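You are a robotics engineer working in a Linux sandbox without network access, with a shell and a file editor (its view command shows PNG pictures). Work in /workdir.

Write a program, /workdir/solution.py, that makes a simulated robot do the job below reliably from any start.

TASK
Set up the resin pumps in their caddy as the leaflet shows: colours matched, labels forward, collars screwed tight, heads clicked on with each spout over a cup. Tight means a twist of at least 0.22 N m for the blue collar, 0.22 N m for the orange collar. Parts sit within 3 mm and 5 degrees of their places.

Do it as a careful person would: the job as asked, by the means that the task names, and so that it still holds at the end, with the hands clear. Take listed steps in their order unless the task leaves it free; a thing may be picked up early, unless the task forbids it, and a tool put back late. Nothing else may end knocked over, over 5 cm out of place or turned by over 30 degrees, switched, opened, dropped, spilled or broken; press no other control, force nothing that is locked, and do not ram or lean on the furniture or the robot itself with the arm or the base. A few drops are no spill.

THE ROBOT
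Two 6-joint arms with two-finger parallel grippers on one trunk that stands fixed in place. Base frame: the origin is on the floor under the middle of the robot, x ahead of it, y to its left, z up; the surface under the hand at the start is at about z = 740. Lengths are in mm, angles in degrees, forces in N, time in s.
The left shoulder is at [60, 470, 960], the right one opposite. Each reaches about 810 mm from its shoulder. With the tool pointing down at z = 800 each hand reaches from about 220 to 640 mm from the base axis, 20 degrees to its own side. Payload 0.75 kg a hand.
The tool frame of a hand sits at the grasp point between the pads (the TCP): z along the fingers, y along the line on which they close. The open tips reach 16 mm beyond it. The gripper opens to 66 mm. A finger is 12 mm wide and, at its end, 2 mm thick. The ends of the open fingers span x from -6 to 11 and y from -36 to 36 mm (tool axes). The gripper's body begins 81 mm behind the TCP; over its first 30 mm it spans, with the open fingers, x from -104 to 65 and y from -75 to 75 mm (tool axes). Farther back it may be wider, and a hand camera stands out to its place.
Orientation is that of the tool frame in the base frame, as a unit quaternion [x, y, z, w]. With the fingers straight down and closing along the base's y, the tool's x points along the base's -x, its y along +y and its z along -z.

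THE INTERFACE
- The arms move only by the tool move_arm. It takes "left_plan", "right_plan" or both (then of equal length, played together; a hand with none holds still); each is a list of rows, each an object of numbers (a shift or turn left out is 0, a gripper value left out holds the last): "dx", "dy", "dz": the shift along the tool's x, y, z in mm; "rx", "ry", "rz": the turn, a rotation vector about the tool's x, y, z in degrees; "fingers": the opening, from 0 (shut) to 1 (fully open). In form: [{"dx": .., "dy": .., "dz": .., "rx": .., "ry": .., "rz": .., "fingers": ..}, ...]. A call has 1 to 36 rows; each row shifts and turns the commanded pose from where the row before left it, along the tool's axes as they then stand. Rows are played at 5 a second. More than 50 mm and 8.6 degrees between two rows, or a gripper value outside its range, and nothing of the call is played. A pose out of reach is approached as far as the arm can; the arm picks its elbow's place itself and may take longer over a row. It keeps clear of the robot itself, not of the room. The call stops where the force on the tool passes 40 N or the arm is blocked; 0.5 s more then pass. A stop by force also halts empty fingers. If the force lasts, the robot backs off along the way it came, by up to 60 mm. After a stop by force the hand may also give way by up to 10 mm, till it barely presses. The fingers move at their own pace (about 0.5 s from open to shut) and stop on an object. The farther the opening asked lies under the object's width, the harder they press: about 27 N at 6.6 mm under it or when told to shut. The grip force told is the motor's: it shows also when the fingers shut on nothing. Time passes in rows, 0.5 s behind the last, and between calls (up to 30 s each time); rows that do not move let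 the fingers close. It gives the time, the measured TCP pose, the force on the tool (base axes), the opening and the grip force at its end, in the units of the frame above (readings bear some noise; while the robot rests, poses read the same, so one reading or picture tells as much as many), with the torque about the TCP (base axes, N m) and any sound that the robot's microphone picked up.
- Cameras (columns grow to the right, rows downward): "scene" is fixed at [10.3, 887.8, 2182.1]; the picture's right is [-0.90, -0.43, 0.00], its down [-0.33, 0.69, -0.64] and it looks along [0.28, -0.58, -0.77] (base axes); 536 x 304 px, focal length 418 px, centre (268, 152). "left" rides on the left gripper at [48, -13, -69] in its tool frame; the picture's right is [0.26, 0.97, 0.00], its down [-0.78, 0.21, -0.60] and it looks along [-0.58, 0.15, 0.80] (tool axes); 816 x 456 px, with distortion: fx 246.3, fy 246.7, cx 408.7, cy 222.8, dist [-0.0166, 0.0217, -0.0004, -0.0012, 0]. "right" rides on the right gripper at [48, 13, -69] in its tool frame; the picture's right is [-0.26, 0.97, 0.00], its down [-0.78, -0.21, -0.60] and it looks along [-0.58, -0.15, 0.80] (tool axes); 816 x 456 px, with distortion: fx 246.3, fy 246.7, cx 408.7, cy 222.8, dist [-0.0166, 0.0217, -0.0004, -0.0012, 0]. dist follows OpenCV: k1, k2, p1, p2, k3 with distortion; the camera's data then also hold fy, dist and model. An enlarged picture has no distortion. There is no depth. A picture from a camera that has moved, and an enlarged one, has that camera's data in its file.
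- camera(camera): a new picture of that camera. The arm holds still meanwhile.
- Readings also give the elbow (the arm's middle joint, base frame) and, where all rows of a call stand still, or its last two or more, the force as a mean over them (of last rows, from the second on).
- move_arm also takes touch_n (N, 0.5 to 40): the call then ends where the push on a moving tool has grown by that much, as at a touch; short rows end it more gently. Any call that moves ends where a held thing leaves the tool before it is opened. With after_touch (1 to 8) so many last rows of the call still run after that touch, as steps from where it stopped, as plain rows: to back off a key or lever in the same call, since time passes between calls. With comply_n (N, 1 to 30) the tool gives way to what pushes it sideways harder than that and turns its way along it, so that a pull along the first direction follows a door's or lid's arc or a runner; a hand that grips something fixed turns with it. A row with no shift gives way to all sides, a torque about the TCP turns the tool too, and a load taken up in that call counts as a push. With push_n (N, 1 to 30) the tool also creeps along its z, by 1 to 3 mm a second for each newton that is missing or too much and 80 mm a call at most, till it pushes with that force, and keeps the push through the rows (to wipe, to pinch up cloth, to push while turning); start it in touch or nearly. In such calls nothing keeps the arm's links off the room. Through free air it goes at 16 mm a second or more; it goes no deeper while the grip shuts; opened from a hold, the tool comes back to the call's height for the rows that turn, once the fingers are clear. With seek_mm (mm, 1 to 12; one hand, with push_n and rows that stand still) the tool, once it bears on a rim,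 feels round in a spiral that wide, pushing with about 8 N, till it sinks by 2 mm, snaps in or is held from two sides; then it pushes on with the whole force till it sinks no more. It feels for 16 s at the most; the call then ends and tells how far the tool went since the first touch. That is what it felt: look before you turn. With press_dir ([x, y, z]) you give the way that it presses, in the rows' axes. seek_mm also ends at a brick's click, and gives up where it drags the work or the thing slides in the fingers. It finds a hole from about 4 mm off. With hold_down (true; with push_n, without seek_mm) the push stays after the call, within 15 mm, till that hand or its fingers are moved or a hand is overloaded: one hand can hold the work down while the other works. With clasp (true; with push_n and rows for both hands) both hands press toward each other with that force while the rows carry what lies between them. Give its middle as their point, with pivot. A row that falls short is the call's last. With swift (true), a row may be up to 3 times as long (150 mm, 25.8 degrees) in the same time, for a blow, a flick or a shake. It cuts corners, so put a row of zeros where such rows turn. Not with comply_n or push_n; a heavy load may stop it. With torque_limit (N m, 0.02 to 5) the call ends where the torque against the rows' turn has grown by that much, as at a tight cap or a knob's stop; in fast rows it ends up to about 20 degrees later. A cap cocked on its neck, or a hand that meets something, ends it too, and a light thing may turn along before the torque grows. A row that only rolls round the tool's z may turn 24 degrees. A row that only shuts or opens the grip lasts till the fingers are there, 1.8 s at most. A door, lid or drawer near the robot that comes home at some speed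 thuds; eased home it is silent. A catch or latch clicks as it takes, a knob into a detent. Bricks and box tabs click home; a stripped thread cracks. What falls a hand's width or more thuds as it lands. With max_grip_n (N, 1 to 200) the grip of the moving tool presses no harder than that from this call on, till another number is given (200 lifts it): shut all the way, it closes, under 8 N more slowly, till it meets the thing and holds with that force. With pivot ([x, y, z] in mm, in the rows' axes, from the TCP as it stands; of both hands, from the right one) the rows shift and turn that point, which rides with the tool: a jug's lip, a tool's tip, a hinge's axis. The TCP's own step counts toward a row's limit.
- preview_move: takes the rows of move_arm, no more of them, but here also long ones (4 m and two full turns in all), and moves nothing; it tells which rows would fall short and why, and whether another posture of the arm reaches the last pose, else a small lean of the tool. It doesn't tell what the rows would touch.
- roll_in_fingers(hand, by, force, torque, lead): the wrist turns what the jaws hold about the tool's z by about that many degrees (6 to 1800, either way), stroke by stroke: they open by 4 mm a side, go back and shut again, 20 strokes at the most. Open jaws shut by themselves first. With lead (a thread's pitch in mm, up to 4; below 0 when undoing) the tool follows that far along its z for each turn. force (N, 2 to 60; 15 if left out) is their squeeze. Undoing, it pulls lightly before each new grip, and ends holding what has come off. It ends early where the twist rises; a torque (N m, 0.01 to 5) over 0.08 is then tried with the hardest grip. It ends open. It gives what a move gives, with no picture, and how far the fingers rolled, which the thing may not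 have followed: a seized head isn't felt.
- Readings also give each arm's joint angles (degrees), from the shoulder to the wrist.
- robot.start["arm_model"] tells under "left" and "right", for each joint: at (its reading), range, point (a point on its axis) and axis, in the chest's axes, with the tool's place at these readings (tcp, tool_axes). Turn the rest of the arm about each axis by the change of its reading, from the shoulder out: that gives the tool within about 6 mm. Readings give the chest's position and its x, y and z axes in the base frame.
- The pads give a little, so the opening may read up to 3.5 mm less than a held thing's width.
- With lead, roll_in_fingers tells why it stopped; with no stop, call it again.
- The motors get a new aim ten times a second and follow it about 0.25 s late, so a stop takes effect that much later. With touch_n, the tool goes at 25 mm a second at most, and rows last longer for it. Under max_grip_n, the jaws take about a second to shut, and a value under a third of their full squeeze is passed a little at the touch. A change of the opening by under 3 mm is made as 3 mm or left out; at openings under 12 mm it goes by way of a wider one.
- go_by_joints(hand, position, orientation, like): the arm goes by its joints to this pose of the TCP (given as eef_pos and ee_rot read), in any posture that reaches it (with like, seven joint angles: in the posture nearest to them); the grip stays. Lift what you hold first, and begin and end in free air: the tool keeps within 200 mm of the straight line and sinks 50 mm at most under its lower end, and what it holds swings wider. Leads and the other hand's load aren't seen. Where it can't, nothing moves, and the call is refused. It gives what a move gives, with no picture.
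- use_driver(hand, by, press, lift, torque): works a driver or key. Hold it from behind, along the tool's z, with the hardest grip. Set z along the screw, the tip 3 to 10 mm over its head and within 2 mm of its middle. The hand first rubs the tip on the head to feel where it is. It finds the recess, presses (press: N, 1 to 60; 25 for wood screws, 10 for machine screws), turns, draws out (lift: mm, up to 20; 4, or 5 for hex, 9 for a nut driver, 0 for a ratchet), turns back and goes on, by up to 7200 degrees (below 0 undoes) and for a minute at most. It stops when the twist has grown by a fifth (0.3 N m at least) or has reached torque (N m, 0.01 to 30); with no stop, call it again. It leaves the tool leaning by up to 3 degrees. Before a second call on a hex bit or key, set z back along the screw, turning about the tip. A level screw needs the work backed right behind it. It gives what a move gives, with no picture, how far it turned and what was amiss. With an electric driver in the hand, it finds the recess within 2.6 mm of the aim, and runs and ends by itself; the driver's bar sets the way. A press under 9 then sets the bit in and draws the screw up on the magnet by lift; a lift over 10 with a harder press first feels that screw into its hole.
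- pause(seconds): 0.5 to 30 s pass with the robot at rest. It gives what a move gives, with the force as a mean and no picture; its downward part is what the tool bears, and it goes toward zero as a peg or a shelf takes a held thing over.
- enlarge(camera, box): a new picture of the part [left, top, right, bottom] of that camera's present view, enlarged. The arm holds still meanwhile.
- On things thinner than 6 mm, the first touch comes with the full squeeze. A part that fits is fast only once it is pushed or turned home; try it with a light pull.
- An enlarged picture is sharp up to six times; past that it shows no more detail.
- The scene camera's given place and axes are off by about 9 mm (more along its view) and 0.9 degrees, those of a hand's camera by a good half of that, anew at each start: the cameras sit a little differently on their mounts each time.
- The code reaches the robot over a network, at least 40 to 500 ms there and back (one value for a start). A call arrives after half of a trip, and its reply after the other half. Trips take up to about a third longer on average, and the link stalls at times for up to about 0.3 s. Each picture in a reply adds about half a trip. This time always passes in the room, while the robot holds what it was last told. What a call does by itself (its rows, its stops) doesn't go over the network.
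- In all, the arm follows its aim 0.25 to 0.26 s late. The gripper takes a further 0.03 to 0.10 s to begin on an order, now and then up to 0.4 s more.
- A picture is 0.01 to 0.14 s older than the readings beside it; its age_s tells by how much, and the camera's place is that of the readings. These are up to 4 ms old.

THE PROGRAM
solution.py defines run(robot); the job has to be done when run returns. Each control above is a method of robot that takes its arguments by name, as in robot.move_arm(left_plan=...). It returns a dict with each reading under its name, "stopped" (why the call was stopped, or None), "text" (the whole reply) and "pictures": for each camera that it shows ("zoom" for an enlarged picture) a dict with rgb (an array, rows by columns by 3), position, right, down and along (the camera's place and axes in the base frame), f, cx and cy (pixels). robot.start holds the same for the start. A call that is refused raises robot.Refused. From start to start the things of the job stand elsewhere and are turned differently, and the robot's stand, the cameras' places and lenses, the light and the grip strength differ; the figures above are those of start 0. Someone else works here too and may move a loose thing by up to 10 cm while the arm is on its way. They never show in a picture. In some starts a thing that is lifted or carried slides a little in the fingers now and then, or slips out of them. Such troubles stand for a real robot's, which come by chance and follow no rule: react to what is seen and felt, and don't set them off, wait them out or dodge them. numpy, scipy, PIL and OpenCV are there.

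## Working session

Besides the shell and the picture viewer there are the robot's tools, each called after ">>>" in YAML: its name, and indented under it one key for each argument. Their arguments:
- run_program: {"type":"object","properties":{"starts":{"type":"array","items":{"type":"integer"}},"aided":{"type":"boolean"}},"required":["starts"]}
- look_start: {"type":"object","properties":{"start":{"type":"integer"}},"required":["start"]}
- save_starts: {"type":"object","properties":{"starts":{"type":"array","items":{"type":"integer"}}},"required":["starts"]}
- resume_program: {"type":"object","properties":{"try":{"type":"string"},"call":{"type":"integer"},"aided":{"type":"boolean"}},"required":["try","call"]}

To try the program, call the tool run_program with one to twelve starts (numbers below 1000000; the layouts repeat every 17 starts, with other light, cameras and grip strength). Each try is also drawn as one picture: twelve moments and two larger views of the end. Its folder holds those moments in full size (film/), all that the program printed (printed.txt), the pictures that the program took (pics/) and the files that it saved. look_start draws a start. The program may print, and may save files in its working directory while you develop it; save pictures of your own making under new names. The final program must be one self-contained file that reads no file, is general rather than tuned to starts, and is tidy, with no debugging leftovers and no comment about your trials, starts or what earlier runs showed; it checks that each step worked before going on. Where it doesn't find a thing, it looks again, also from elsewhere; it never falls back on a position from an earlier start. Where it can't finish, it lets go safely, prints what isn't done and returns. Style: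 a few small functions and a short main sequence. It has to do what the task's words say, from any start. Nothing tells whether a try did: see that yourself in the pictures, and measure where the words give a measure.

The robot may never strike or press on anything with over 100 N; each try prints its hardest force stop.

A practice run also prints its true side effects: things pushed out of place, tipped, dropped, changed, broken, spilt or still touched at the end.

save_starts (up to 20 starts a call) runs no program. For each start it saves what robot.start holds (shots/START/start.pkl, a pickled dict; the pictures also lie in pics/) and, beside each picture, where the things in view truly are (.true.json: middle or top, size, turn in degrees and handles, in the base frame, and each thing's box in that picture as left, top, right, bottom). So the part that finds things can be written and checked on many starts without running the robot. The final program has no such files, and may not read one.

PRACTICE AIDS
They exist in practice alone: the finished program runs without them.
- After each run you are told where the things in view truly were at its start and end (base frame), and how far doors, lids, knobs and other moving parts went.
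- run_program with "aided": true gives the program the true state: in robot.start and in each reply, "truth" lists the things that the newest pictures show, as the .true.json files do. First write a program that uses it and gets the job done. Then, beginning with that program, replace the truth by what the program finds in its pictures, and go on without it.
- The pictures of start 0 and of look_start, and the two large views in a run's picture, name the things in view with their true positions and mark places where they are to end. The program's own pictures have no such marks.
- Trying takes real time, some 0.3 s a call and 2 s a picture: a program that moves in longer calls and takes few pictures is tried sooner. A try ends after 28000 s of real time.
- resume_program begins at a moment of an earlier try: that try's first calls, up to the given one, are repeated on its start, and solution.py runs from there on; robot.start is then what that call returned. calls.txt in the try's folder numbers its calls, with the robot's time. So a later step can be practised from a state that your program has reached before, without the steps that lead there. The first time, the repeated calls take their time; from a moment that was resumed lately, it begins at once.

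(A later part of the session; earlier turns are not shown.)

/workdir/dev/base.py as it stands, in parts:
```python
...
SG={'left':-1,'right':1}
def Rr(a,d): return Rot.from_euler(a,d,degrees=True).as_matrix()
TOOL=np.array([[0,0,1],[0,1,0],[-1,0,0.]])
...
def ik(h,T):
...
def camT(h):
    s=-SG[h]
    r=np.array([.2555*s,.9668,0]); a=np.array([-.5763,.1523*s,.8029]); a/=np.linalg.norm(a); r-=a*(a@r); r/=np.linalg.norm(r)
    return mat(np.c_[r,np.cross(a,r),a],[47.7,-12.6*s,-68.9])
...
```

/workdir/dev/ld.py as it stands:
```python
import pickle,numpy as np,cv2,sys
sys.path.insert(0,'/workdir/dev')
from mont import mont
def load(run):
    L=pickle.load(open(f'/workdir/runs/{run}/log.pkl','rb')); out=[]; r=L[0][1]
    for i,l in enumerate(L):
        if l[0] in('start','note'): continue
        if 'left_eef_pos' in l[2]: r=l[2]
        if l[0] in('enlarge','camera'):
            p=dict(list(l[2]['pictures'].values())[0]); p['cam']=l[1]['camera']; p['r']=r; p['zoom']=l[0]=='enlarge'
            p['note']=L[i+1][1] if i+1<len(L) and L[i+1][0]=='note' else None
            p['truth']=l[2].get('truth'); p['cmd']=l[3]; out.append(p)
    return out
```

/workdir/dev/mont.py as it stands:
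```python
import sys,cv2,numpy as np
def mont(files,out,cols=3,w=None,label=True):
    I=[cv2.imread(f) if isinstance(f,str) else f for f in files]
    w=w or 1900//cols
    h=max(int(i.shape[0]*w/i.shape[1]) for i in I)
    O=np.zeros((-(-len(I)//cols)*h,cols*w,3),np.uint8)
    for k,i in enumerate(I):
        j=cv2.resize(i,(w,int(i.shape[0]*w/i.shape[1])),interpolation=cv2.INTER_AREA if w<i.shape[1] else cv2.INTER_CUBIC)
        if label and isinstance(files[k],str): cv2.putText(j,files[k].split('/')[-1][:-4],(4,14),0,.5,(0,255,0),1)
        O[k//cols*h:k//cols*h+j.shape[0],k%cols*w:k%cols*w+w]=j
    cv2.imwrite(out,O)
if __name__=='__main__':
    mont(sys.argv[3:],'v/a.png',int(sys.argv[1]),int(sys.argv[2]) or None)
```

>>> run_program:
  starts: [7]
  aided: true

```text
start 7: the program ran to its end; ended at 40 s after 31 calls; force stops 0; side effects: none; picture: runs/006_start7/film.png
truly, at the start (base frame, mm): pump caddy middle [518.0, -95.0, 760.0], turned -90.0 degrees; square resin bottle middle [618.0, 80.0, 812.0], turned 1.0 degrees; blue pump middle [593.0, -394.0, 830.0], turned -86.0 degrees; dosing cup middle [474.0, 147.0, 769.0], turned -172.0 degrees; square hardener bottle middle [571.0, 215.0, 812.0], turned -114.0 degrees; orange pump middle [588.0, -314.0, 830.0], turned -86.0 degrees; dosing cup middle [457.0, 255.0, 769.0], turned -179.0 degrees; blue collar middle [625.0, -253.0, 753.0], turned -168.0 degrees; blue pump head middle [537.0, -407.0, 758.0], turned 180.0 degrees; orange collar middle [401.0, -379.0, 755.0], turned 128.0 degrees; orange pump head middle [454.0, -493.0, 753.0], turned -16.0 degrees; bottle board middle [538.0, 168.0, 744.0], turned -91.0 degrees; pump board middle [516.0, -359.0, 806.0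], turned -86.0 degrees
truly, at the end (base frame, mm): pump caddy middle [303.0, -123.0, 760.0], turned -65.0 degrees; square resin bottle middle [618.0, 80.0, 812.0], turned 1.0 degrees; blue pump middle [593.0, -394.0, 830.0], turned -86.0 degrees; dosing cup middle [474.0, 147.0, 769.0], turned -172.0 degrees; square hardener bottle middle [571.0, 215.0, 812.0], turned -114.0 degrees; orange pump middle [588.0, -314.0, 830.0], turned -86.0 degrees; dosing cup middle [457.0, 255.0, 769.0], turned -179.0 degrees; blue collar middle [625.0, -253.0, 753.0], turned -168.0 degrees; blue pump head middle [537.0, -407.0, 758.0], turned 180.0 degrees; orange collar middle [401.0, -379.0, 755.0], turned 128.0 degrees; orange pump head middle [454.0, -493.0, 753.0], turned -16.0 degrees; pump board middle [516.0, -359.0, 806.0], turned -86.0 degrees
2.  780.] err [-3.6  1.3  1. ] [-0.4  0.8  0.5] F [-9.2, -7.0, 2.1] w 40.0 q [34.7, 45.3, 0.0, 76.8, -16.2, 43.3, 44.6] 
6 right cmd [ 548. -182.  780.] err [-2.5  3.5  1. ] [0.2 0.4 0.2] F [-5.6, -2.1, 3.1] w 4.8 q [34.8, 45.3, 0.0, 76.7, -16.1, 42.7, 45.0] 
9 right cmd [ 500. -182.  780.] err [16.1 -7.8  1.2] [ 0.9 -1.  -1.8] F [17.6, 7.4, -0.1] w 6.0 q [35.9, 40.0, 0.0, 87.8, -20.1, 36.6, 52.4] 
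11 right cmd [ 450. -182.  780.] err [ 21.7 -15.8   1.2] [ 0.8 -1.  -3. ] F [20.1, 7.1, -0.1] w 8.6 q [38.7, 34.4, 0.0, 99.0, -24.8, 32.7, 61.2] 
13 right cmd [ 400. -182.  780.] err [ 25.  -17.4   0.9] [ 0.6 -0.6 -4. ] F [18.3, 6.0, -0.7] w 11.0 q [42.9, 29.9, 0.0, 108.1, -29.4, 30.6, 70.8] 
15 right cmd [ 350. -182.  780.] err [ 25.  -16.1   0.8] [ 0.5 -0.5 -4.8] F [18.0, 3.0, 0.2] w 12.8 q [48.4, 25.8, 0.0, 116.2, -34.1, 29.3, 81.9] 
17 right cmd [ 350. -182.  780.] err [ 20.1 -12.3   1.8] [ 0.9 -0.  -6.4] F [11.6, 3.5, -0.5] w 21.0 q [46.5, 23.8, 0.0, 119.7, -28.9, 21.3, 58.6] 
[-0.52, 0.55, -1.65]
[{'name': 'pump caddy', 'centre': [390.0, -112.0, 760.0], 'size': [220.0, 150.0, 40.0], 'yaw': -116.0, 'tilt': 0, 'foot_top_z': [740.0, 780.0]}]
19 right cmd [ 350. -182.  780.] err [15.6 -7.4  2.7] [ 1.1  0.2 -5. ] F [6.2, 3.2, 0.5] w 23.2 q [43.5, 22.7, 0.0, 121.7, -7.6, 15.3, 15.6] 
[-0.82, -0.32, -1.75]
[{'name': 'pump caddy', 'centre': [355.0, -105.0, 760.0], 'size': [220.0, 150.0, 40.0], 'yaw': -97.0, 'tilt': 0, 'foot_top_z': [740.0, 780.0]}]
21 right cmd [ 350. -182.  780.] err [11.3 -3.7  2.6] [ 1.5  0.1 -4.8] F [2.4, 4.5, -0.4] w 23.8 q [40.4, 22.8, 0.0, 121.8, 22.2, 16.3, -35.1] 
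[-0.44, 0.11, -1.46]
[{'name': 'pump caddy', 'centre': [321.0, -109.0, 760.0], 'size': [220.0, 150.0, 40.0], 'yaw': -78.0, 'tilt': 0, 'foot_top_z': [740.0, 780.0]}]
23 right cmd [ 350. -182.  820.] err [  1.7 -10.8 -17.7] [-1.4  1.8 -2.4] F [7.6, 4.2, -23.8] w 22.0 q [40.7, 19.0, 0.0, 121.6, 14.9, 23.2, -29.8] 
[{'name': 'pump caddy', 'centre': [302.0, -124.0, 770.0], 'size': [220.0, 150.0, 40.0], 'yaw': -69.0, 'tilt': 6, 'foot_top_z': [739.0, 801.0]}]
27 right cmd [ 350. -182.  780.] err [ 8.6 -7.4  6.3] [ 0.3  0.2 -2.9] F [-3.0, -7.9, 17.3] w 15.2 q [40.2, 21.9, 0.0, 122.0, 20.1, 17.9, -34.9] 
28 right cmd [ 350. -182.  780.] err [10.3 -5.2  5.8] [ 0.4 -0.9 -1.3] F [0.6, -3.0, 6.4] w 38.8 q [40.5, 22.1, 0.0, 122.0, 20.2, 16.9, -36.7] 
30 right cmd [ 300. -300. 1000.] err [-1.2 -1.7 -5.7] [-0.3  0.6  0.6] F [-0.5, 0.0, -4.4] w 39.2 q [35.1, -10.6, 0.0, 114.4, 0.1, 76.9, 34.4]
```

```bash
cd /workdir
cat > dev/eng0.py <<'E'
import numpy as np, cv2
from scipy.spatial import ConvexHull
from scipy.spatial.transform import Rotation as Rot
def mat(R=np.eye(3),p=(0,0,0)):
    T=np.eye(4);T[:3,:3]=R;T[:3,3]=p;return T
def inv(T): return mat(T[:3,:3].T,-T[:3,:3].T@T[:3,3])
def twist(v): return mat(cv2.Rodrigues(np.radians(np.asarray(v[3:6],float)))[0],v[:3])
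def untwist(T): return np.r_[T[:3,3],Rot.from_matrix(T[:3,:3]).as_rotvec(degrees=True)]
def apply(T,X): return X@T[:3,:3].T+T[:3,3]
def cam_pose(p):
    R=np.c_[p['right'],p['down'],p['along']];U,_,V=np.linalg.svd(R);return mat(U@V,p['position'])
class Piece:
    def __init__(s,pts,colour):
        s.pts=np.array(pts,float);s.colour=colour;s._pl=None
    @property
    def planes(s):
        if s._pl is None: s._pl=np.unique(ConvexHull(s.pts).equations.round(5),axis=0)
        return s._pl
def box(lo,hi,c): return Piece([[x,y,z] for x in(lo[0],hi[0]) for y in(lo[1],hi[1]) for z in(lo[2],hi[2])],c)
def lathe(prof,c,at=(0,0,0),n=36):
    a=np.arange(n)*2*np.pi/n
    return Piece(np.vstack([np.c_[r*1.0025*np.cos(a),r*1.0025*np.sin(a),np.full(n,z)] for r,z in prof])+at,c)
def rod(a,b,r,c,n=20,ball=False):
    a,b=np.array(a,float),np.array(b,float);L=np.linalg.norm(b-a);R=Rot.align_vectors([(b-a)/L],[[0,0,1]])[0].as_matrix()
    prof=[(r,0),(r,L)]+([(r*.87,L+r*.5),(r*.5,L+r*.87)] if ball else [])
    return Piece(lathe(prof,c,n=n).pts@R.T+a,c)
def project(p,X): return X[:,:2]/X[:,2:]*p['f']+[p['cx'],p['cy']]
def rays(p,uv): return np.c_[(uv-[p['cx'],p['cy']])/p['f'],np.ones(len(uv))]
def cast(model,T,D):
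    Ti=inv(T);o=Ti[:3,3];D=D@Ti[:3,:3].T
    best=np.full(len(D),np.inf);who=np.full(len(D),-1)
    for k,pc in enumerate(model):
        den=D@pc.planes[:,:3].T;den[den==0]=1e-12;t=-(pc.planes[:,:3]@o+pc.planes[:,3])/den
        a=np.where(den<0,t,-np.inf).max(1);b=np.where(den>0,t,np.inf).min(1)
        hit=(a<b)&(a>0)&(a<best);best[hit]=a[hit];who[hit]=k
    return best,who
def contour(p,model,T,step=6):
    K,I,J,F,N=[],[],[],[],[]
    for k,pc in enumerate(model):
        uv=project(p,apply(T,pc.pts));h=cv2.convexHull(uv.astype(np.float32),returnPoints=False)[:,0];j=np.roll(h,-1)
        e=uv[j]-uv[h];l=np.linalg.norm(e,axis=1)+1e-9;c=np.r_[0,np.cumsum(l)]
        s=np.arange(step/2,c[-1],step);i=np.searchsorted(c,s)-1
        K+=[np.full(len(s),k)];I+=[h[i]];J+=[j[i]];F+=[(s-c[i])/l[i]];N+=[np.c_[e[i,1],-e[i,0]]/l[i,None]]
    K,I,J,F,N=map(np.concatenate,(K,I,J,F,N))
    X=points(model,K,I,J,F);C=apply(T,X);uv=project(p,C)
    col=np.array([pc.colour for pc in model]+['none'])
    ti,wi=cast(model,T,rays(p,uv-1.5*N));to,wo=cast(model,T,rays(p,uv+2.5*N))
    H,W=p['rgb'].shape[:2]
    ok=(wi==K)&(col[wo]!=col[K])&(to>C[:,2]-1)&(uv>3).all(1)&(uv<[W-4,H-4]).all(1)&(col[K]!='skip')
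    return dict(K=K[ok],I=I[ok],J=J[ok],F=F[ok],N=N[ok],X=X[ok],uv=uv[ok],col=col[K[ok]],out=col[wo[ok]])
def points(model,K,I,J,F):
    off=np.r_[0,np.cumsum([len(pc.pts) for pc in model])];P=np.vstack([pc.pts for pc in model])
    return P[off[K]+I]*(1-F[:,None])+P[off[K]+J]*F[:,None]
def feats(p):
    if 'log' not in p: p['log']=np.log(cv2.GaussianBlur(p['rgb'].astype(np.float32),(0,0),.8)+10)
    return p['log']
W={'blue':[-1,0,1],'orange':[1.6,-1.6,0],'yellow':[-1,2,-1],'white':[.25,.25,.25],'dark':[-.25,-.25,-.25],'hole':[-.25,-.25,-.25],'finger':[-.25,-.25,-.25]}
def search(p,c,L):
    t=np.arange(-L-2,L+2.1,.5);xy=(c['uv'][:,None]+t[:,None]*c['N'][:,None]-.5).astype(np.float32)
    pr=cv2.remap(feats(p),xy[...,0],xy[...,1],cv2.INTER_LINEAR,borderMode=cv2.BORDER_REPLICATE)
    lin=np.exp(pr);g=(lin[:,:-6]-lin[:,6:]);d=pr[:,:-6]-pr[:,6:];t=t[3:-3]
    w=np.array([W.get(k,[0,0,0]) for k in c['col']]);s=np.einsum('ntc,nc->nt',d,w)
    gen=np.abs(w).sum(1)==0
    s[gen]=(np.abs(d.mean(2))+2*np.abs(d[...,0]-d[...,2]))[gen]
    k=(s*np.exp(-.5*(t/L)**2)).argmax(1);n=np.arange(len(k))
    m=np.linalg.norm(g,axis=2)*(np.abs(t-t[k][:,None])<=1.6);m=np.maximum(m-.6*m.max(1,keepdims=True),0)+1e-9*(t==t[k][:,None])
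    return (m*t).sum(1)/m.sum(1),s[n,k]
def fit(p,model,T,Ls=(24,12,6,3,3),sig=(20,20,20,6,6,6)):
    T0=T.copy()
    for L in Ls:
        c=contour(p,model,T)
        if len(c['X'])<10: return T,None
        off,st=search(p,c,L);c['E']=c['uv']+off[:,None]*c['N'];c['w0']=np.clip(st/.15,0,1)**2
        for it in range(5):
            r,J=lin(p,c,T);w=c['w0']/(1+(r/max(.6,L/(3+it)))**2)**2
            A=(J.T*w)@J+np.diag(1/np.square(sig))*L;b=(J.T*w)@r+untwist(inv(T0)@T)/np.square(sig)*L
            T=T@twist(-np.linalg.solve(A,b))
    c['r']=r;c['w']=w;return T,c
def lin(p,c,T):
    C=apply(T,c['X']);r=((project(p,C)-c['E'])*c['N']).sum(1)
    g=np.c_[c['N'],-(c['N']*C[:,:2]).sum(1)/C[:,2]]*p['f']/C[:,2:]@T[:3,:3]
    return r,np.c_[g,np.radians(np.cross(c['X'],g))]
def coarse(p,model,T,R=90):
    c=contour(p,model,T,4);H,Wd=p['rgb'].shape[:2];tot=0;f=cv2.GaussianBlur(feats(p),(0,0),3)
    for k in set(c['col']):
        m=c['col']==k
        s=f@np.float32(W.get(k,[0,0,0]))
        for ax in(0,1):
            G=np.clip(cv2.Sobel(s,cv2.CV_32F,1-ax,ax)/8,-.04,.04);K=np.zeros((H,Wd),np.float32);u=c['uv'][m].astype(int)
            np.add.at(K,(u[:,1],u[:,0]),-c['N'][m,ax])
            tot=tot+cv2.matchTemplate(cv2.copyMakeBorder(G,R,R,R,R,cv2.BORDER_CONSTANT),K,cv2.TM_CCORR)
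    v,u=np.unravel_index(tot.argmax(),tot.shape);a=c['uv'].mean(0)[None];b=a+[u-R,v-R]
    return mat(Rot.align_vectors(rays(p,b),rays(p,a))[0].as_matrix())@T
def draw(p,model,T,c=None,S=1):
    im=cv2.resize(np.ascontiguousarray(p['rgb'][...,::-1]),None,fx=S,fy=S,interpolation=cv2.INTER_CUBIC)
    for u in contour(p,model,T,3)['uv']: cv2.circle(im,(int(u[0]*S),int(u[1]*S)),0 if S==1 else 1,(0,255,0),-1)
    return im
def caddy(g):
    h0,px,py,o,i,top,rx,ry,ro,ri,rh=g
    m=[box([-110,-75,0],[110,75,h0],'dark')]
    for s,c in((-1,'blue'),(1,'orange')):
        x=s*px
        m+=[box([x-o,py-o,h0],[x-i,py+o,top],c),box([x+i,py-o,h0],[x+o,py+o,top],c),box([x-o,py-o,h0],[x+o,py-i,top],c),box([x-o,py+i,h0],[x+o,py+o,top],c)]
        m+=[lathe([(ro,h0),(ro,rh)],'white',(s*rx,ry,0)),lathe([(ri,rh),(ri,rh+.02)],'hole',(s*rx,ry,0))]
    return m
def true_pose(t): return mat(Rot.from_euler('z',t['yaw'],degrees=True).as_matrix(),np.array(t['centre'])-[0,0,t['size'][2]/2])
E
cat > dev/t1.py <<'E'
from eng0 import *
from ld import *
from scipy.optimize import least_squares
np.set_printoptions(precision=2,suppress=True,linewidth=200)
g=np.array([12,55,30,34,29.5,40,55,-32,22,17.5,18.])
P=[]
for run in('005_start14','005_start1','005_start16'):
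    Q=load(run);tp=true_pose([t for t in Q[1]['truth'] if 'caddy' in t['name']][0])
    for p in [Q[2]]+[p for p in Q if p['zoom'] and p['cam']!='scene' and not p['note'] and p['f']!=Q[-1]['f']]:
        p['T']=inv(cam_pose(p))@tp;p['tp']=tp;p['run']=run;P.append(p)
m=caddy(g)
for p in P: p['T']=coarse(p,m,p['T'])
for rep in range(3):
    m=caddy(g)
    for p in P: p['T'],p['c']=fit(p,m,p['T'])
    G=[p for p in P if p['c'] is not None and p['c']['w'].mean()>.3]
    A=np.zeros((len(g),)*2);b=np.zeros(len(g));ms=[caddy(g+.01*e) for e in np.eye(len(g))]
    for p in G:
        c=p['c'];r,J=lin(p,c,p['T']);w=np.sqrt(c['w0']/(1+(r/2)**2)**2)
        Jg=np.stack([(lin(p,dict(c,X=points(k,c['K'],c['I'],c['J'],c['F'])),p['T'])[0]-r)/.01 for k in ms],1)*w[:,None]
        Q,_=np.linalg.qr(J*w[:,None]);Jg-=Q@(Q.T@Jg);A+=Jg.T@Jg;b+=Jg.T@(r*w)
    g=g-np.linalg.solve(A,b);print(len(G),len(P),g,np.mean([p['c']['w'].mean() for p in G]))
mont([draw(p,m,p['T']) for p in P[:40:5]],'/workdir/v/a.png',2,816)
E
cd dev; time python3 t1.py
```

```text
103 147 [ 13.49  55.2   28.89  33.73  29.25  39.15  55.18 -33.52  21.2   16.62  21.34] 0.3315279171152428
147 147 [ 14.26  55.28  28.47  33.65  29.1   38.79  55.31 -33.9   21.06  16.48  22.58] 0.47582918661619034
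147 147 [ 14.62  55.3   28.35  33.64  29.08  38.98  55.34 -34.    21.05  16.47  23.02] 0.6386048356002699
real	0m39.399s
user	0m35.692s
sys	0m3.757s
```

View /workdir/v/a.png

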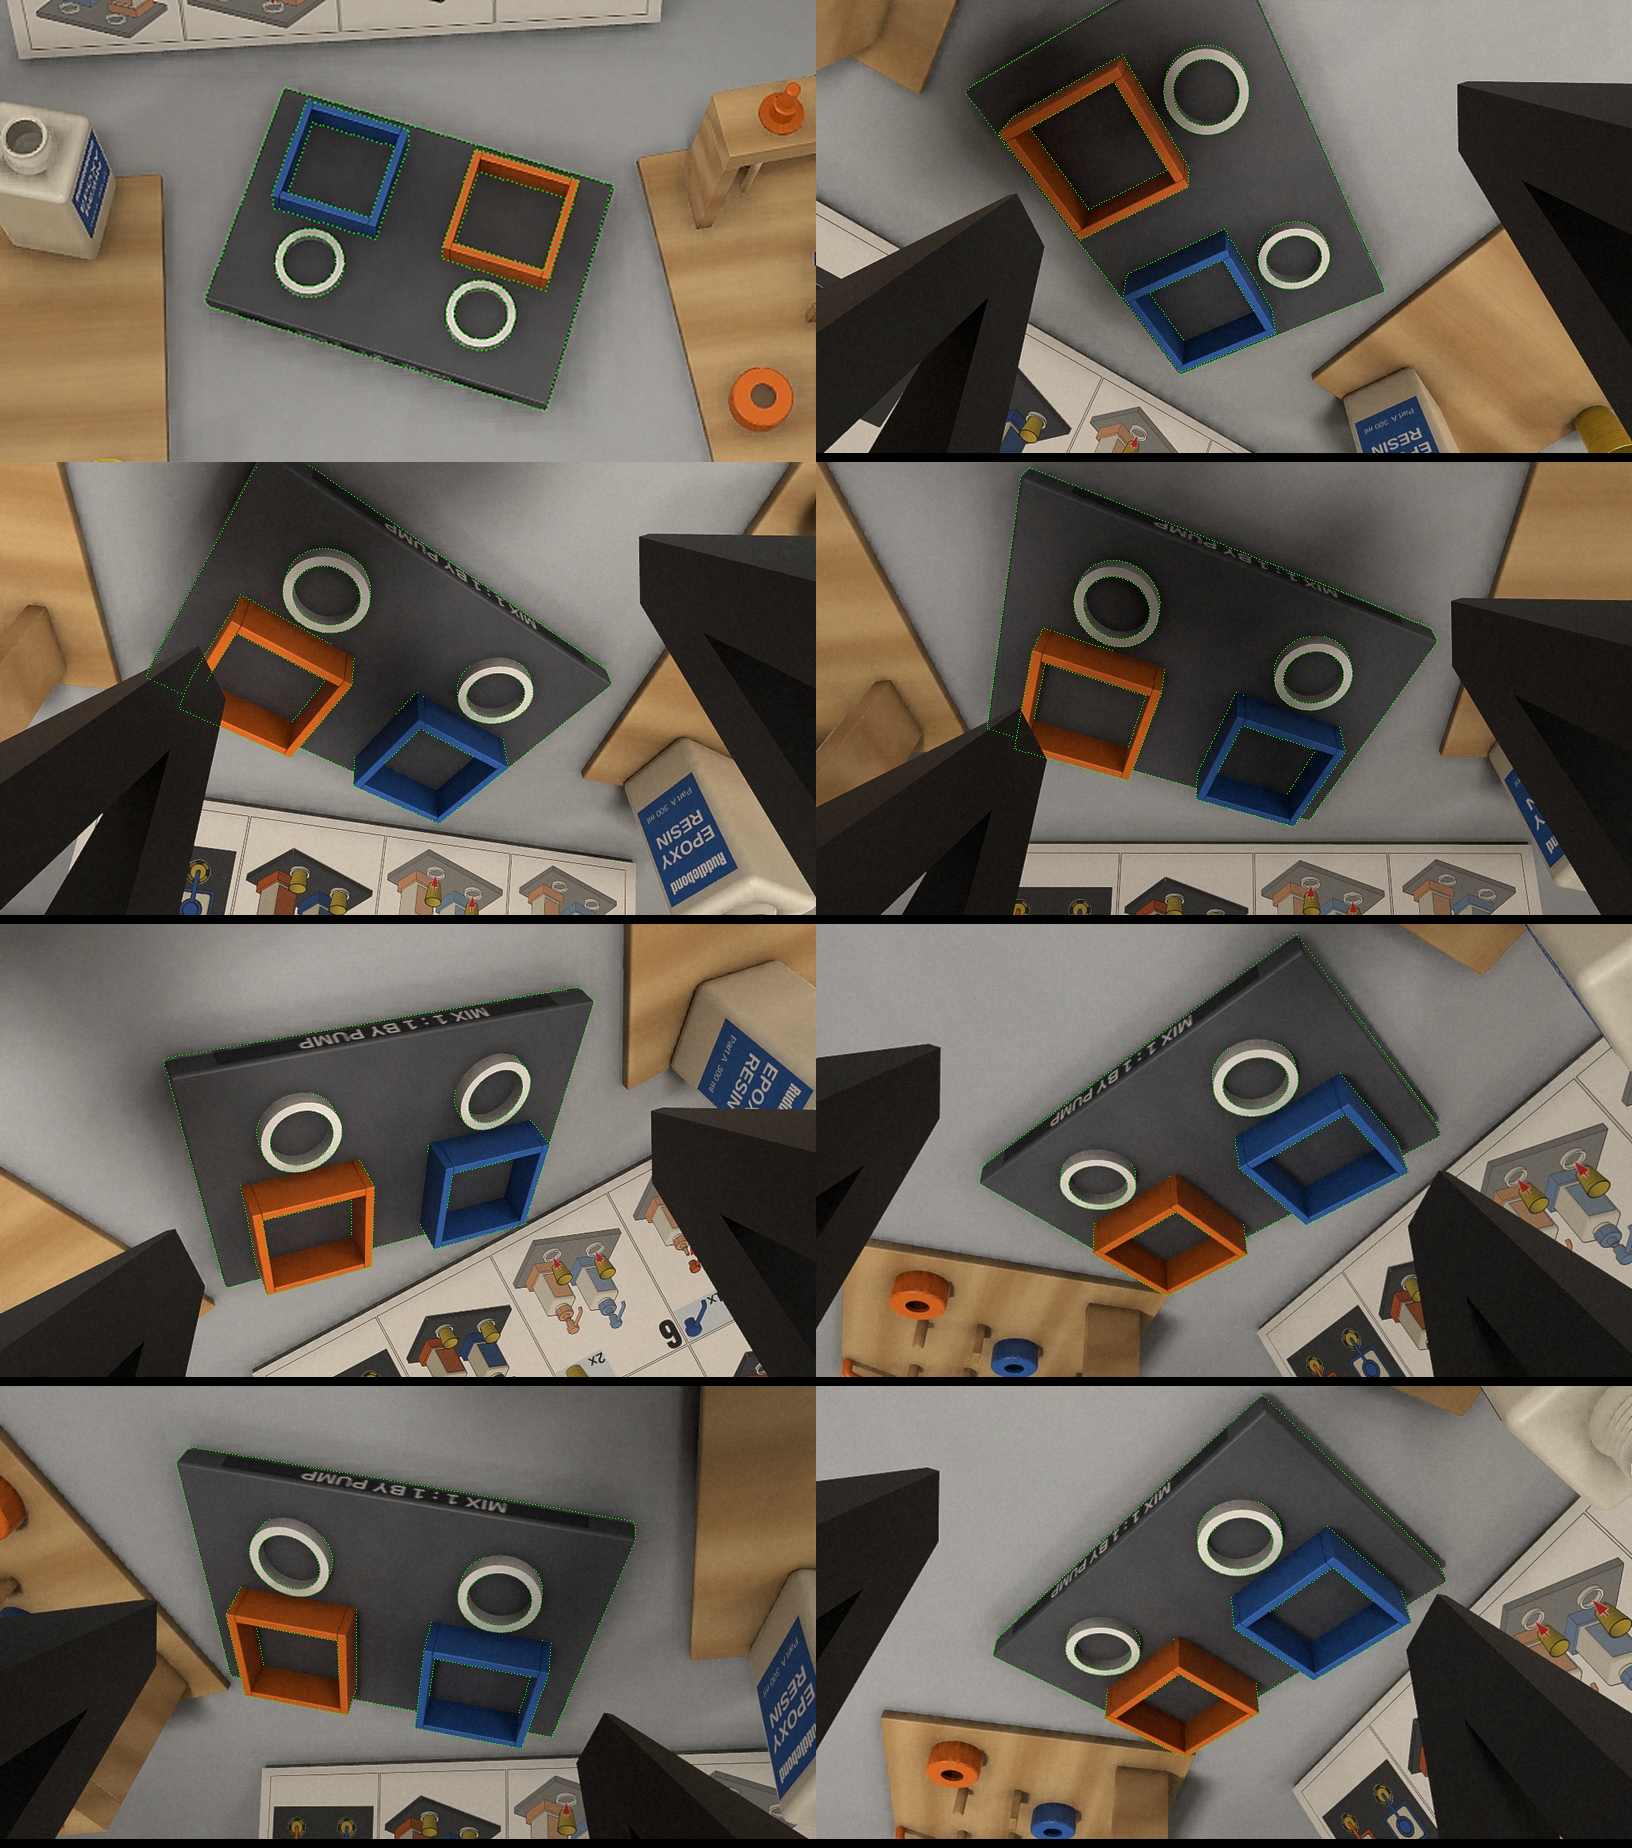

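```bash
cd /workdir/dev; python3 - <<'E'
s=open('eng0.py').read()
s=s.replace("""    h0,px,py,o,i,top,rx,ry,ro,ri,rh=g
    m=[box([-110,-75,0],[110,75,h0],'dark')]""","""    h0,bx,py,o,i,top,by,ry,ro,ri,rh,bev=g;px=rx=55
    m=[rbox([-bx,-by,0],[bx,by,h0],bev,'dark')]""")
s=s.replace("def lathe(","""def rbox(lo,hi,r,c):
    u=np.array([[1,0,0],[0,1,0],[0,0,1],[.7071,.7071,0],[.7071,0,.7071],[0,.7071,.7071],[.5774,.5774,.5774]]);mid=(np.array(lo)+hi)/2;h=(np.array(hi)-lo)/2
    return Piece(np.vstack([mid+(h-r+r*u)*[x,y,z] for x in(-1,1) for y in(-1,1) for z in(-1,1)]),c)
def lathe(""",1)
open('eng0.py','w').write(s)
s=open('t1.py').read()
s=s.replace("g=np.array([12,55,30,34,29.5,40,55,-32,22,17.5,18.])","g=np.array([16,110,28,33.5,29,40,75,-34,21,16.5,24.,2])")
s=s.replace("mont([draw","pickle.dump([{k:v for k,v in p.items() if k not in('log','rgb')} for p in P],open('cad.pkl','wb'))\n#")
open('t1.py','w').write(s)
E
python3 t1.py
cat > t2.py <<'E'
from eng0 import *
import pickle
np.set_printoptions(precision=2,suppress=True,linewidth=200)
P=pickle.load(open('cad.pkl','rb'))
for p in P[:49]:
    C=p['tp']@inv(p['T']);R=cam_pose(p)
    if p['cam']=='scene': print(untwist(inv(R)@C));continue
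    h=p['cam'];Tt=mat(Rot.from_quat(p['r'][h+'_ee_rot']).as_matrix(),p['r'][h+'_eef_pos']);M=inv(R)@Tt
    print(h,np.delete(p['r'][h+'_joint angles'],2),'tool',untwist(inv(Tt)@C@M),'world',((C@M)-Tt)[:3,3],Rot.from_matrix((C@inv(R))[:3,:3]).as_rotvec(degrees=True),round(p['c']['w'].mean(),2))
E
python3 t2.py
```

```text
147 147 [ 16.31 109.98  28.03  33.54  28.81  39.9   75.03 -33.96  21.    16.39  24.12   2.33] 0.6773587584254868
147 147 [ 16.36 109.98  28.04  33.55  28.77  39.87  75.06 -33.94  21.    16.38  24.14   2.43] 0.7060987524755479
147 147 [ 16.36 109.98  28.05  33.55  28.76  39.85  75.07 -33.94  21.    16.38  24.13   2.45] 0.7070744423279678
[-3.   -4.33 -4.54  0.01  0.12  1.07]
right [ 38.4  25.4  63.4  -2.   86.  -10.3] tool [-7.66 -0.55  3.05 -1.86 -1.68 -2.36] world [ 5.72  5.47 -2.37] [2.26 0.21 2.59] 0.71
right [ 41.6  39.2  35.   -0.2 105.2  16.4] tool [-6.78  0.03  3.18 -2.6  -0.66 -3.03] world [ 6.16  2.91 -3.1 ] [2.6  0.49 3.06] 0.75
right [41.6 12.  87.   0.5 71.3 10.8] tool [-6.17  0.68  2.54 -2.29 -1.02 -1.82] world [ 5.21  3.97 -1.45] [2.25 0.06 2.13] 0.74
right [ 39.5  37.7  43.4  -1.4 106.5  -7.1] tool [-7.38 -0.29  3.49 -2.08 -1.6  -3.1 ] world [ 4.98  4.73 -4.43] [2.84 0.7  2.82] 0.69
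right [ 36.2  37.6  46.9  -0.9  99.5 -19. ] tool [-8.08 -1.1   3.57 -1.58 -2.   -2.89] world [ 5.36  5.77 -4.14] [2.68 0.3  2.76] 0.69
right [37.2 35.7 57.   0.8 90.8 -7.6] tool [-7.13 -0.4   3.76 -2.02 -1.79 -2.56] world [ 5.13  4.62 -4.18] [2.83 0.22 2.4 ] 0.69
right [ 47.7   9.7 100.    0.3  55.7  32.8] tool [-5.47  0.28  2.27 -2.46 -0.19 -1.29] world [ 5.5   1.98 -1.01] [2.17 0.16 1.73] 0.71
right [ 34.8   0.7 108.7   7.4  49.9  -6.2] tool [-7.38 -1.12  1.77 -1.14 -1.61 -1.14] world [6.66 3.69 0.9 ] [ 1.58 -0.96  1.33] 0.72
right [50.8 36.4 54.7 -6.8 84.5 53.2] tool [-4.04  0.06  3.43 -2.69  1.14 -2.27] world [ 4.48 -0.13 -2.83] [2.39 1.08 2.61] 0.69
right [46.6 22.8 78.5 -6.  73.1 19.4] tool [-5.71  0.65  2.76 -2.51 -0.52 -1.87] world [ 5.05  3.31 -2.06] [2.16 0.73 2.2 ] 0.71
right [52.8 22.8 75.7 -8.5 76.8 37.9] tool [-4.42  1.03  3.38 -2.76  0.4  -2.  ] world [ 4.46  2.17 -2.72] [2.17 1.21 2.37] 0.74
right [38.2 31.9 57.9 -1.5 86.9 -6.8] tool [-7.56 -0.31  2.61 -1.95 -1.56 -2.35] world [ 5.71  5.17 -2.17] [2.33 0.24 2.5 ] 0.68
right [45.  34.8 54.8  0.6 92.9 26.1] tool [-5.68  0.93  3.07 -2.86 -0.16 -2.58] world [ 4.95  2.64 -3.33] [2.86 0.84 2.45] 0.7
right [40.3 30.  64.7  0.4 88.   2.6] tool [-7.45  0.4   2.97 -2.42 -1.2  -2.43] world [ 5.53  4.78 -3.32] [2.75 0.58 2.31] 0.65
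right [48.7 35.6 53.5 -7.8 87.7 35.2] tool [-5.3   0.32  3.37 -2.77  0.33 -2.41] world [ 5.5   1.42 -2.71] [2.26 1.1  2.69] 0.73
right [43.6 10.9 91.1 -5.5 72.2 -1.1] tool [-6.52  1.02  3.6  -2.   -1.41 -1.87] world [ 4.24  5.42 -3.02] [2.12 0.46 2.18] 0.72
right [45.7 25.4 74.2 -6.4 71.8 26.3] tool [-5.61  0.21  2.44 -2.58 -0.15 -1.82] world [ 5.52  2.26 -1.38] [2.09 0.71 2.27] 0.72
right [48.4 17.4 86.8 -9.1 69.  19. ] tool [-5.53  1.45  2.43 -2.39 -0.38 -1.63] world [ 4.31  4.15 -1.66] [1.88 0.96 2.02] 0.68
right [ 30.8   4.7 105.8  13.4  55.6 -12. ] tool [-7.78 -1.16  1.95 -1.14 -1.86 -1.31] world [7.05 4.   0.02] [ 1.88 -1.2   1.23] 0.7
right [ 55.2   5.5 105.  -20.5  45.3  73.8] tool [-3.32 -1.63  2.16 -1.94  1.4  -0.95] world [ 3.83 -1.69 -0.91] [1.39 0.81 2.01] 0.73
right [ 52.2  37.7  53.6 -10.3  83.8  56.5] tool [-3.89  0.04  3.68 -2.58  1.32 -2.23] world [ 4.52 -0.34 -2.85] [2.18 1.25 2.65] 0.69
right [ 35.4  -2.2 112.4  -1.7  46.1 -24. ] tool [-7.72 -1.63  1.57 -0.34 -1.67 -1.03] world [5.23 5.89 1.63] [ 1.19 -0.8   1.37] 0.75
right [42.6 21.  76.  -4.3 72.8 13.3] tool [-6.68  0.08  2.43 -2.37 -0.68 -1.82] world [ 6.06  3.54 -1.11] [2.02 0.46 2.26] 0.71
right [ 60.6  48.5  29.4 -13.2  96.1  84.5] tool [-3.45 -0.52  3.49 -1.87  2.59 -2.68] world [ 3.64 -2.05 -2.63] [2.07 1.58 3.26] 0.76
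left [ 47.7  27.8  67.9  -3.   68.9 -26.8] tool [ 3.6   5.12  8.9   0.86  0.25 -2.02] world [ 5.94  3.33 -8.49] [-0.39  1.21  1.8 ] 0.73
left [54.8 46.7 34.  -1.9 90.2 14.1] tool [ 2.55  6.46  9.59  0.49  0.5  -1.79] world [ 3.43  5.49 -9.92] [-0.26  0.89  1.69] 0.8
left [56.5 42.2 44.7 -9.6 81.3  3.6] tool [ 3.26  5.73 10.01  0.6   0.48 -1.86] world [ 5.16  5.24 -9.47] [-0.44  0.92  1.74] 0.78
left [ 68.1  43.6  41.9 -17.3  75.   72.2] tool [ 1.05  8.03 10.76 -0.2   0.36 -1.8 ] world [  3.23   5.6  -11.81] [-0.52  0.73  1.62] 0.74
left [51.4 34.4 62.2 -0.6 62.6  7.1] tool [ 2.72  7.29  9.51  0.62  0.5  -2.01] world [  5.48   4.38 -10.09] [-0.54  1.3   1.64] 0.78
left [54.3 37.2 53.3 -2.8 69.4 23.4] tool [ 2.2   7.05  9.6   0.39  0.52 -1.99] world [  4.24   4.56 -10.39] [-0.51  1.13  1.68] 0.78
left [55.8 39.8 50.8 -3.9 71.6 25.9] tool [ 2.26  7.12  9.67  0.34  0.55 -1.96] world [  4.     5.07 -10.37] [-0.45  1.05  1.72] 0.79
left [ 44.4  30.2  65.7   4.6  65.  -28.1] tool [ 3.13  5.15  8.27  0.84  0.21 -2.08] world [ 5.45  2.2  -8.38] [-0.43  1.41  1.7 ] 0.72
left [ 44.5  25.2  77.3   7.   58.9 -20.3] tool [ 2.79  6.49  8.53  0.84  0.27 -2.15] world [ 5.83  2.81 -8.98] [-0.47  1.46  1.74] 0.69
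left [60.4 34.9 55.2 -6.9 69.8 44.8] tool [ 1.7   7.51 10.33  0.1   0.49 -1.97] world [  3.55   4.96 -11.35] [-0.47  0.96  1.73] 0.7
left [ 42.5  31.7  61.6   1.3  74.7 -39.8] tool [ 3.31  4.83  8.24  0.93  0.07 -1.97] world [ 5.48  2.64 -8.07] [-0.33  1.23  1.78] 0.73
left [56.5 30.9 64.9 -4.8 67.1 19. ] tool [ 2.37  7.49  9.64  0.42  0.57 -2.03] world [  5.1    5.26 -10.04] [-0.42  1.11  1.8 ] 0.75
left [49.5 40.5 46.1  5.  78.1 13.2] tool [ 2.13  6.75  9.1   0.58  0.45 -1.93] world [  3.27   4.18 -10.23] [-0.4   1.18  1.65] 0.8
left [55.6 42.5 45.4 -8.7 74.2 10.9] tool [ 3.11  6.55  9.71  0.51  0.53 -1.92] world [ 5.44  5.1  -9.56] [-0.52  1.05  1.69] 0.79
left [ 38.2  40.2  43.9   7.4  81.3 -55. ] tool [ 2.67  4.88  7.54  1.01 -0.08 -1.9 ] world [ 5.91  0.48 -7.26] [-0.24  1.47  1.56] 0.75
left [57.5 35.4 59.  -7.6 73.4 11. ] tool [ 2.97  6.55  9.88  0.52  0.54 -1.97] world [ 5.08  5.48 -9.67] [-0.37  0.96  1.84] 0.77
left [57.  38.4 46.   1.2 82.7 30.5] tool [ 1.96  6.73  9.65  0.29  0.49 -1.87] world [  2.33   4.83 -10.65] [-0.23  0.93  1.71] 0.78
left [ 33.5  38.3  49.1  10.3  78.5 -69.5] tool [ 2.58  4.97  7.36  0.97 -0.28 -1.95] world [ 6.17 -0.56 -6.86] [-0.26  1.52  1.57] 0.72
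left [ 48.1  37.   46.9  -2.2  83.7 -26. ] tool [ 2.94  4.8   8.72  0.85  0.31 -1.86] world [ 5.3   2.99 -8.42] [-0.24  1.15  1.7 ] 0.7
left [51.8 45.7 39.5 -3.  77.1  1.9] tool [ 2.96  6.44  9.43  0.65  0.47 -1.87] world [ 5.25  4.39 -9.61] [-0.47  1.17  1.61] 0.81
left [ 62.1  28.2  70.6 -15.6  62.7  25.5] tool [ 2.95  7.31 10.43  0.35  0.67 -1.99] world [ 6.47  5.59 -9.88] [-0.53  1.07  1.76] 0.75
left [ 62.2  25.9  78.9 -17.1  50.9  43.5] tool [ 1.52  8.52 10.04  0.12  0.66 -2.07] world [  6.72   5.44 -10.05] [-0.61  1.18  1.72] 0.71
left [62.3 37.2 51.9 -9.  75.9 39.3] tool [ 2.18  7.34 10.51  0.17  0.55 -1.91] world [  3.79   5.85 -10.98] [-0.41  0.87  1.75] 0.69
left [53.2 27.6 75.8 -2.5 53.  12.5] tool [ 2.36  7.96  9.49  0.55  0.55 -2.14] world [ 6.27  4.44 -9.99] [-0.58  1.39  1.71] 0.76
```

```bash
cd /workdir/dev; cat > t3.py <<'E'
from eng0 import *
import pickle
from base import ik,SG,Rr,TOOL,camT
from scipy.optimize import least_squares
np.set_printoptions(precision=2,suppress=True,linewidth=220)
P=pickle.load(open('cad.pkl','rb'))
def chain(h,q,L=(0,0,0,0)):
    sg=SG[h];ax=[];pt=[]
    p=np.array([60,-sg*470,960.]);R=Rr('z',sg*q[0]);ax+=[R[:,2]*sg];pt+=[p]
    R=R@Rr('y',q[1]);ax+=[R[:,1]];pt+=[p];p=p+R@[59.55+L[0],0,300+L[1]]
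    R=R@Rr('y',q[2]-90);ax+=[R[:,1]];pt+=[p];p=p+R@[300+L[2],0,0]
    R=R@Rr('x',sg*q[3]);ax+=[R[:,0]*sg];pt+=[p]
    R=R@Rr('y',q[4]);ax+=[R[:,1]];pt+=[p]
    R=R@Rr('x',sg*q[5]);ax+=[R[:,0]*sg];pt+=[p]
    return mat(R@TOOL,p+R@[199.7+L[3],0,0]),np.array(ax),np.array(pt)
def grav(h,q):
    T,ax,pt=chain(h,q);ms=[(1,.8,(pt[1]+pt[2])/2+.2*(pt[2]-pt[1])),(2,.7,pt[2]+.55*(pt[3]-pt[2])),(5,.9,pt[5]+90*T[:3,2])]
    return np.array([sum(np.cross(c-pt[j],[0,0,-9.81*m])@ax[j] for k,m,c in ms if k>=j)/1000 for j in range(6)])
for run in('005_start14','005_start1','005_start16'):
  for h in('right','left'):
    Q=[p for p in P if p['run']==run and p['cam']==h]
    for p in Q:
        p['q']=ik(h,cam_pose(p)@inv(camT(h)));p['g']=grav(h,p['q']);c=p['c'];r,J=lin(p,c,p['T']);p['L']=np.linalg.cholesky((J.T*c['w'])@J).T
        p['d']=np.sign(ik(h,p['cmd'][h])-p['q']+p['g']*[0,.05,.05,0,.05,0])
    for name,use in(('off+mount',range(12)),('+caddy',range(18)),('+flex',range(24)),('+flex+back',range(30)),('+flex+len',[*range(24),*range(30,34)]),('flex+gear',[*range(24),*range(34,40)])):
        use=list(use)
        def res(y,raw=False):
            x=np.zeros(40);x[use]=y;o=[]
            for p in Q:
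                C=chain(h,p['q']+x[:6]+x[18:24]*p['g']+x[24:30]*p['d']+x[34:40]*p['q']/100,x[30:34])[0]@camT(h)@twist(x[6:12])
                e=untwist(inv(p['T'])@inv(C)@p['tp']@twist(x[12:18]));o+=[e if raw else p['L']@e/10]
            return np.array(o) if raw else np.r_[np.ravel(o),y/np.r_[[3]*6,[5]*3,[.6]*3,.5,.5,.1,.01,.01,.4,[1]*6,[1]*6,[3]*4,[3]*6][use]]
        s=least_squares(res,np.zeros(len(use)));print(run,h,name,round(s.cost,1),res(s.x,1).std(0))
        if name in('+flex',): print('      ',s.x)
E
python3 t3.py
```

```text
005_start14 right off+mount 14.5 [0.32 0.45 0.55 0.2  0.12 0.07]
005_start14 right +caddy 11.9 [0.26 0.37 0.47 0.18 0.1  0.06]
005_start14 right +flex 8.2 [0.25 0.27 0.34 0.16 0.09 0.05]
       [-0.53 -0.39  0.59  2.24 -1.47 -3.33 -3.5   2.4   5.43  0.23  0.12 -0.03 -0.24  0.22  0.   -0.   -0.    0.38  0.    0.02 -0.05  0.29 -0.27  0.  ]
005_start14 right +flex+back 7.6 [0.22 0.25 0.32 0.15 0.09 0.05]
005_start14 right +flex+len 6.6 [0.21 0.24 0.29 0.1  0.06 0.04]
005_start14 right flex+gear 5.9 [0.22 0.23 0.29 0.12 0.09 0.07]
005_start14 left off+mount 6.9 [0.22 0.29 0.25 0.15 0.07 0.05]
005_start14 left +caddy 5.7 [0.17 0.26 0.23 0.14 0.07 0.04]
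005_start14 left +flex 4.9 [0.17 0.27 0.22 0.14 0.08 0.04]
       [-0.46  0.28 -0.26  0.72  0.36  1.54  3.19 -3.86  5.62 -0.04  0.01 -0.12  0.01 -0.07  0.   -0.   -0.    0.32  0.   -0.01  0.08 -0.39 -0.35  0.  ]
005_start14 left +flex+back 4.8 [0.17 0.27 0.23 0.14 0.08 0.04]
005_start14 left +flex+len 4.7 [0.17 0.27 0.22 0.14 0.08 0.04]
005_start14 left flex+gear 4.3 [0.19 0.26 0.22 0.15 0.07 0.04]
005_start1 right off+mount 18.2 [0.4  0.37 0.51 0.13 0.17 0.06]
005_start1 right +caddy 14.4 [0.31 0.28 0.44 0.08 0.13 0.05]
005_start1 right +flex 12.0 [0.25 0.22 0.28 0.08 0.13 0.04]
       [-1.4  -0.08 -0.19  2.85  1.91 -3.15  2.01  1.06 -7.27  0.88  0.4   0.11  0.14 -0.33 -0.    0.    0.   -0.52  0.   -0.02  0.07  0.23  0.2   0.  ]
005_start1 right +flex+back 11.3 [0.22 0.23 0.29 0.08 0.13 0.04]
005_start1 right +flex+len 10.2 [0.21 0.21 0.32 0.07 0.1  0.04]
005_start1 right flex+gear 9.6 [0.21 0.16 0.28 0.08 0.13 0.06]
005_start1 left off+mount 12.5 [0.25 0.39 0.48 0.22 0.08 0.07]
005_start1 left +caddy 10.2 [0.18 0.32 0.44 0.2  0.06 0.06]
005_start1 left +flex 6.4 [0.24 0.25 0.33 0.16 0.06 0.04]
       [-0.32  0.9  -0.01 -0.51  2.5   3.2   2.82  4.14 -4.33  0.27  0.07 -0.15 -0.1  -0.15 -0.    0.   -0.    0.45 -0.   -0.05 -0.18 -0.16  0.52  0.  ]
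005_start1 left +flex+back 6.1 [0.24 0.24 0.34 0.16 0.07 0.04]
005_start1 left +flex+len 5.3 [0.2  0.27 0.32 0.09 0.05 0.04]
005_start1 left flex+gear 5.8 [0.22 0.21 0.3  0.16 0.06 0.06]
005_start16 right off+mount 5.2 [0.21 0.17 0.29 0.07 0.06 0.04]
005_start16 right +caddy 4.0 [0.2  0.13 0.29 0.07 0.06 0.04]
005_start16 right +flex 3.8 [0.19 0.12 0.27 0.07 0.05 0.04]
       [ 0.72 -0.04 -0.12 -1.6  -0.32 -0.25  0.68  1.79  4.81 -0.01  0.28  0.18 -0.05  0.01  0.    0.    0.    0.29 -0.    0.01  0.01  0.02 -0.03  0.  ]
005_start16 right +flex+back 3.7 [0.18 0.12 0.27 0.07 0.05 0.03]
005_start16 right +flex+len 3.7 [0.18 0.13 0.25 0.07 0.05 0.04]
005_start16 right flex+gear 3.7 [0.18 0.13 0.26 0.06 0.06 0.03]
005_start16 left off+mount 7.1 [0.34 0.35 0.45 0.21 0.1  0.05]
005_start16 left +caddy 7.0 [0.34 0.35 0.44 0.21 0.09 0.05]
005_start16 left +flex 6.7 [0.33 0.33 0.42 0.21 0.11 0.05]
       [-0.19 -0.68  0.18  0.48  0.18 -0.95  1.45  6.49  2.25 -0.3  -0.05 -0.01  0.07 -0.04 -0.    0.    0.    0.08  0.    0.02  0.07  0.15  0.1   0.  ]
005_start16 left +flex+back 6.4 [0.32 0.33 0.45 0.21 0.11 0.05]
005_start16 left +flex+len 6.4 [0.34 0.33 0.45 0.22 0.09 0.05]
005_start16 left flex+gear 6.4 [0.32 0.32 0.43 0.21 0.12 0.07]
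```

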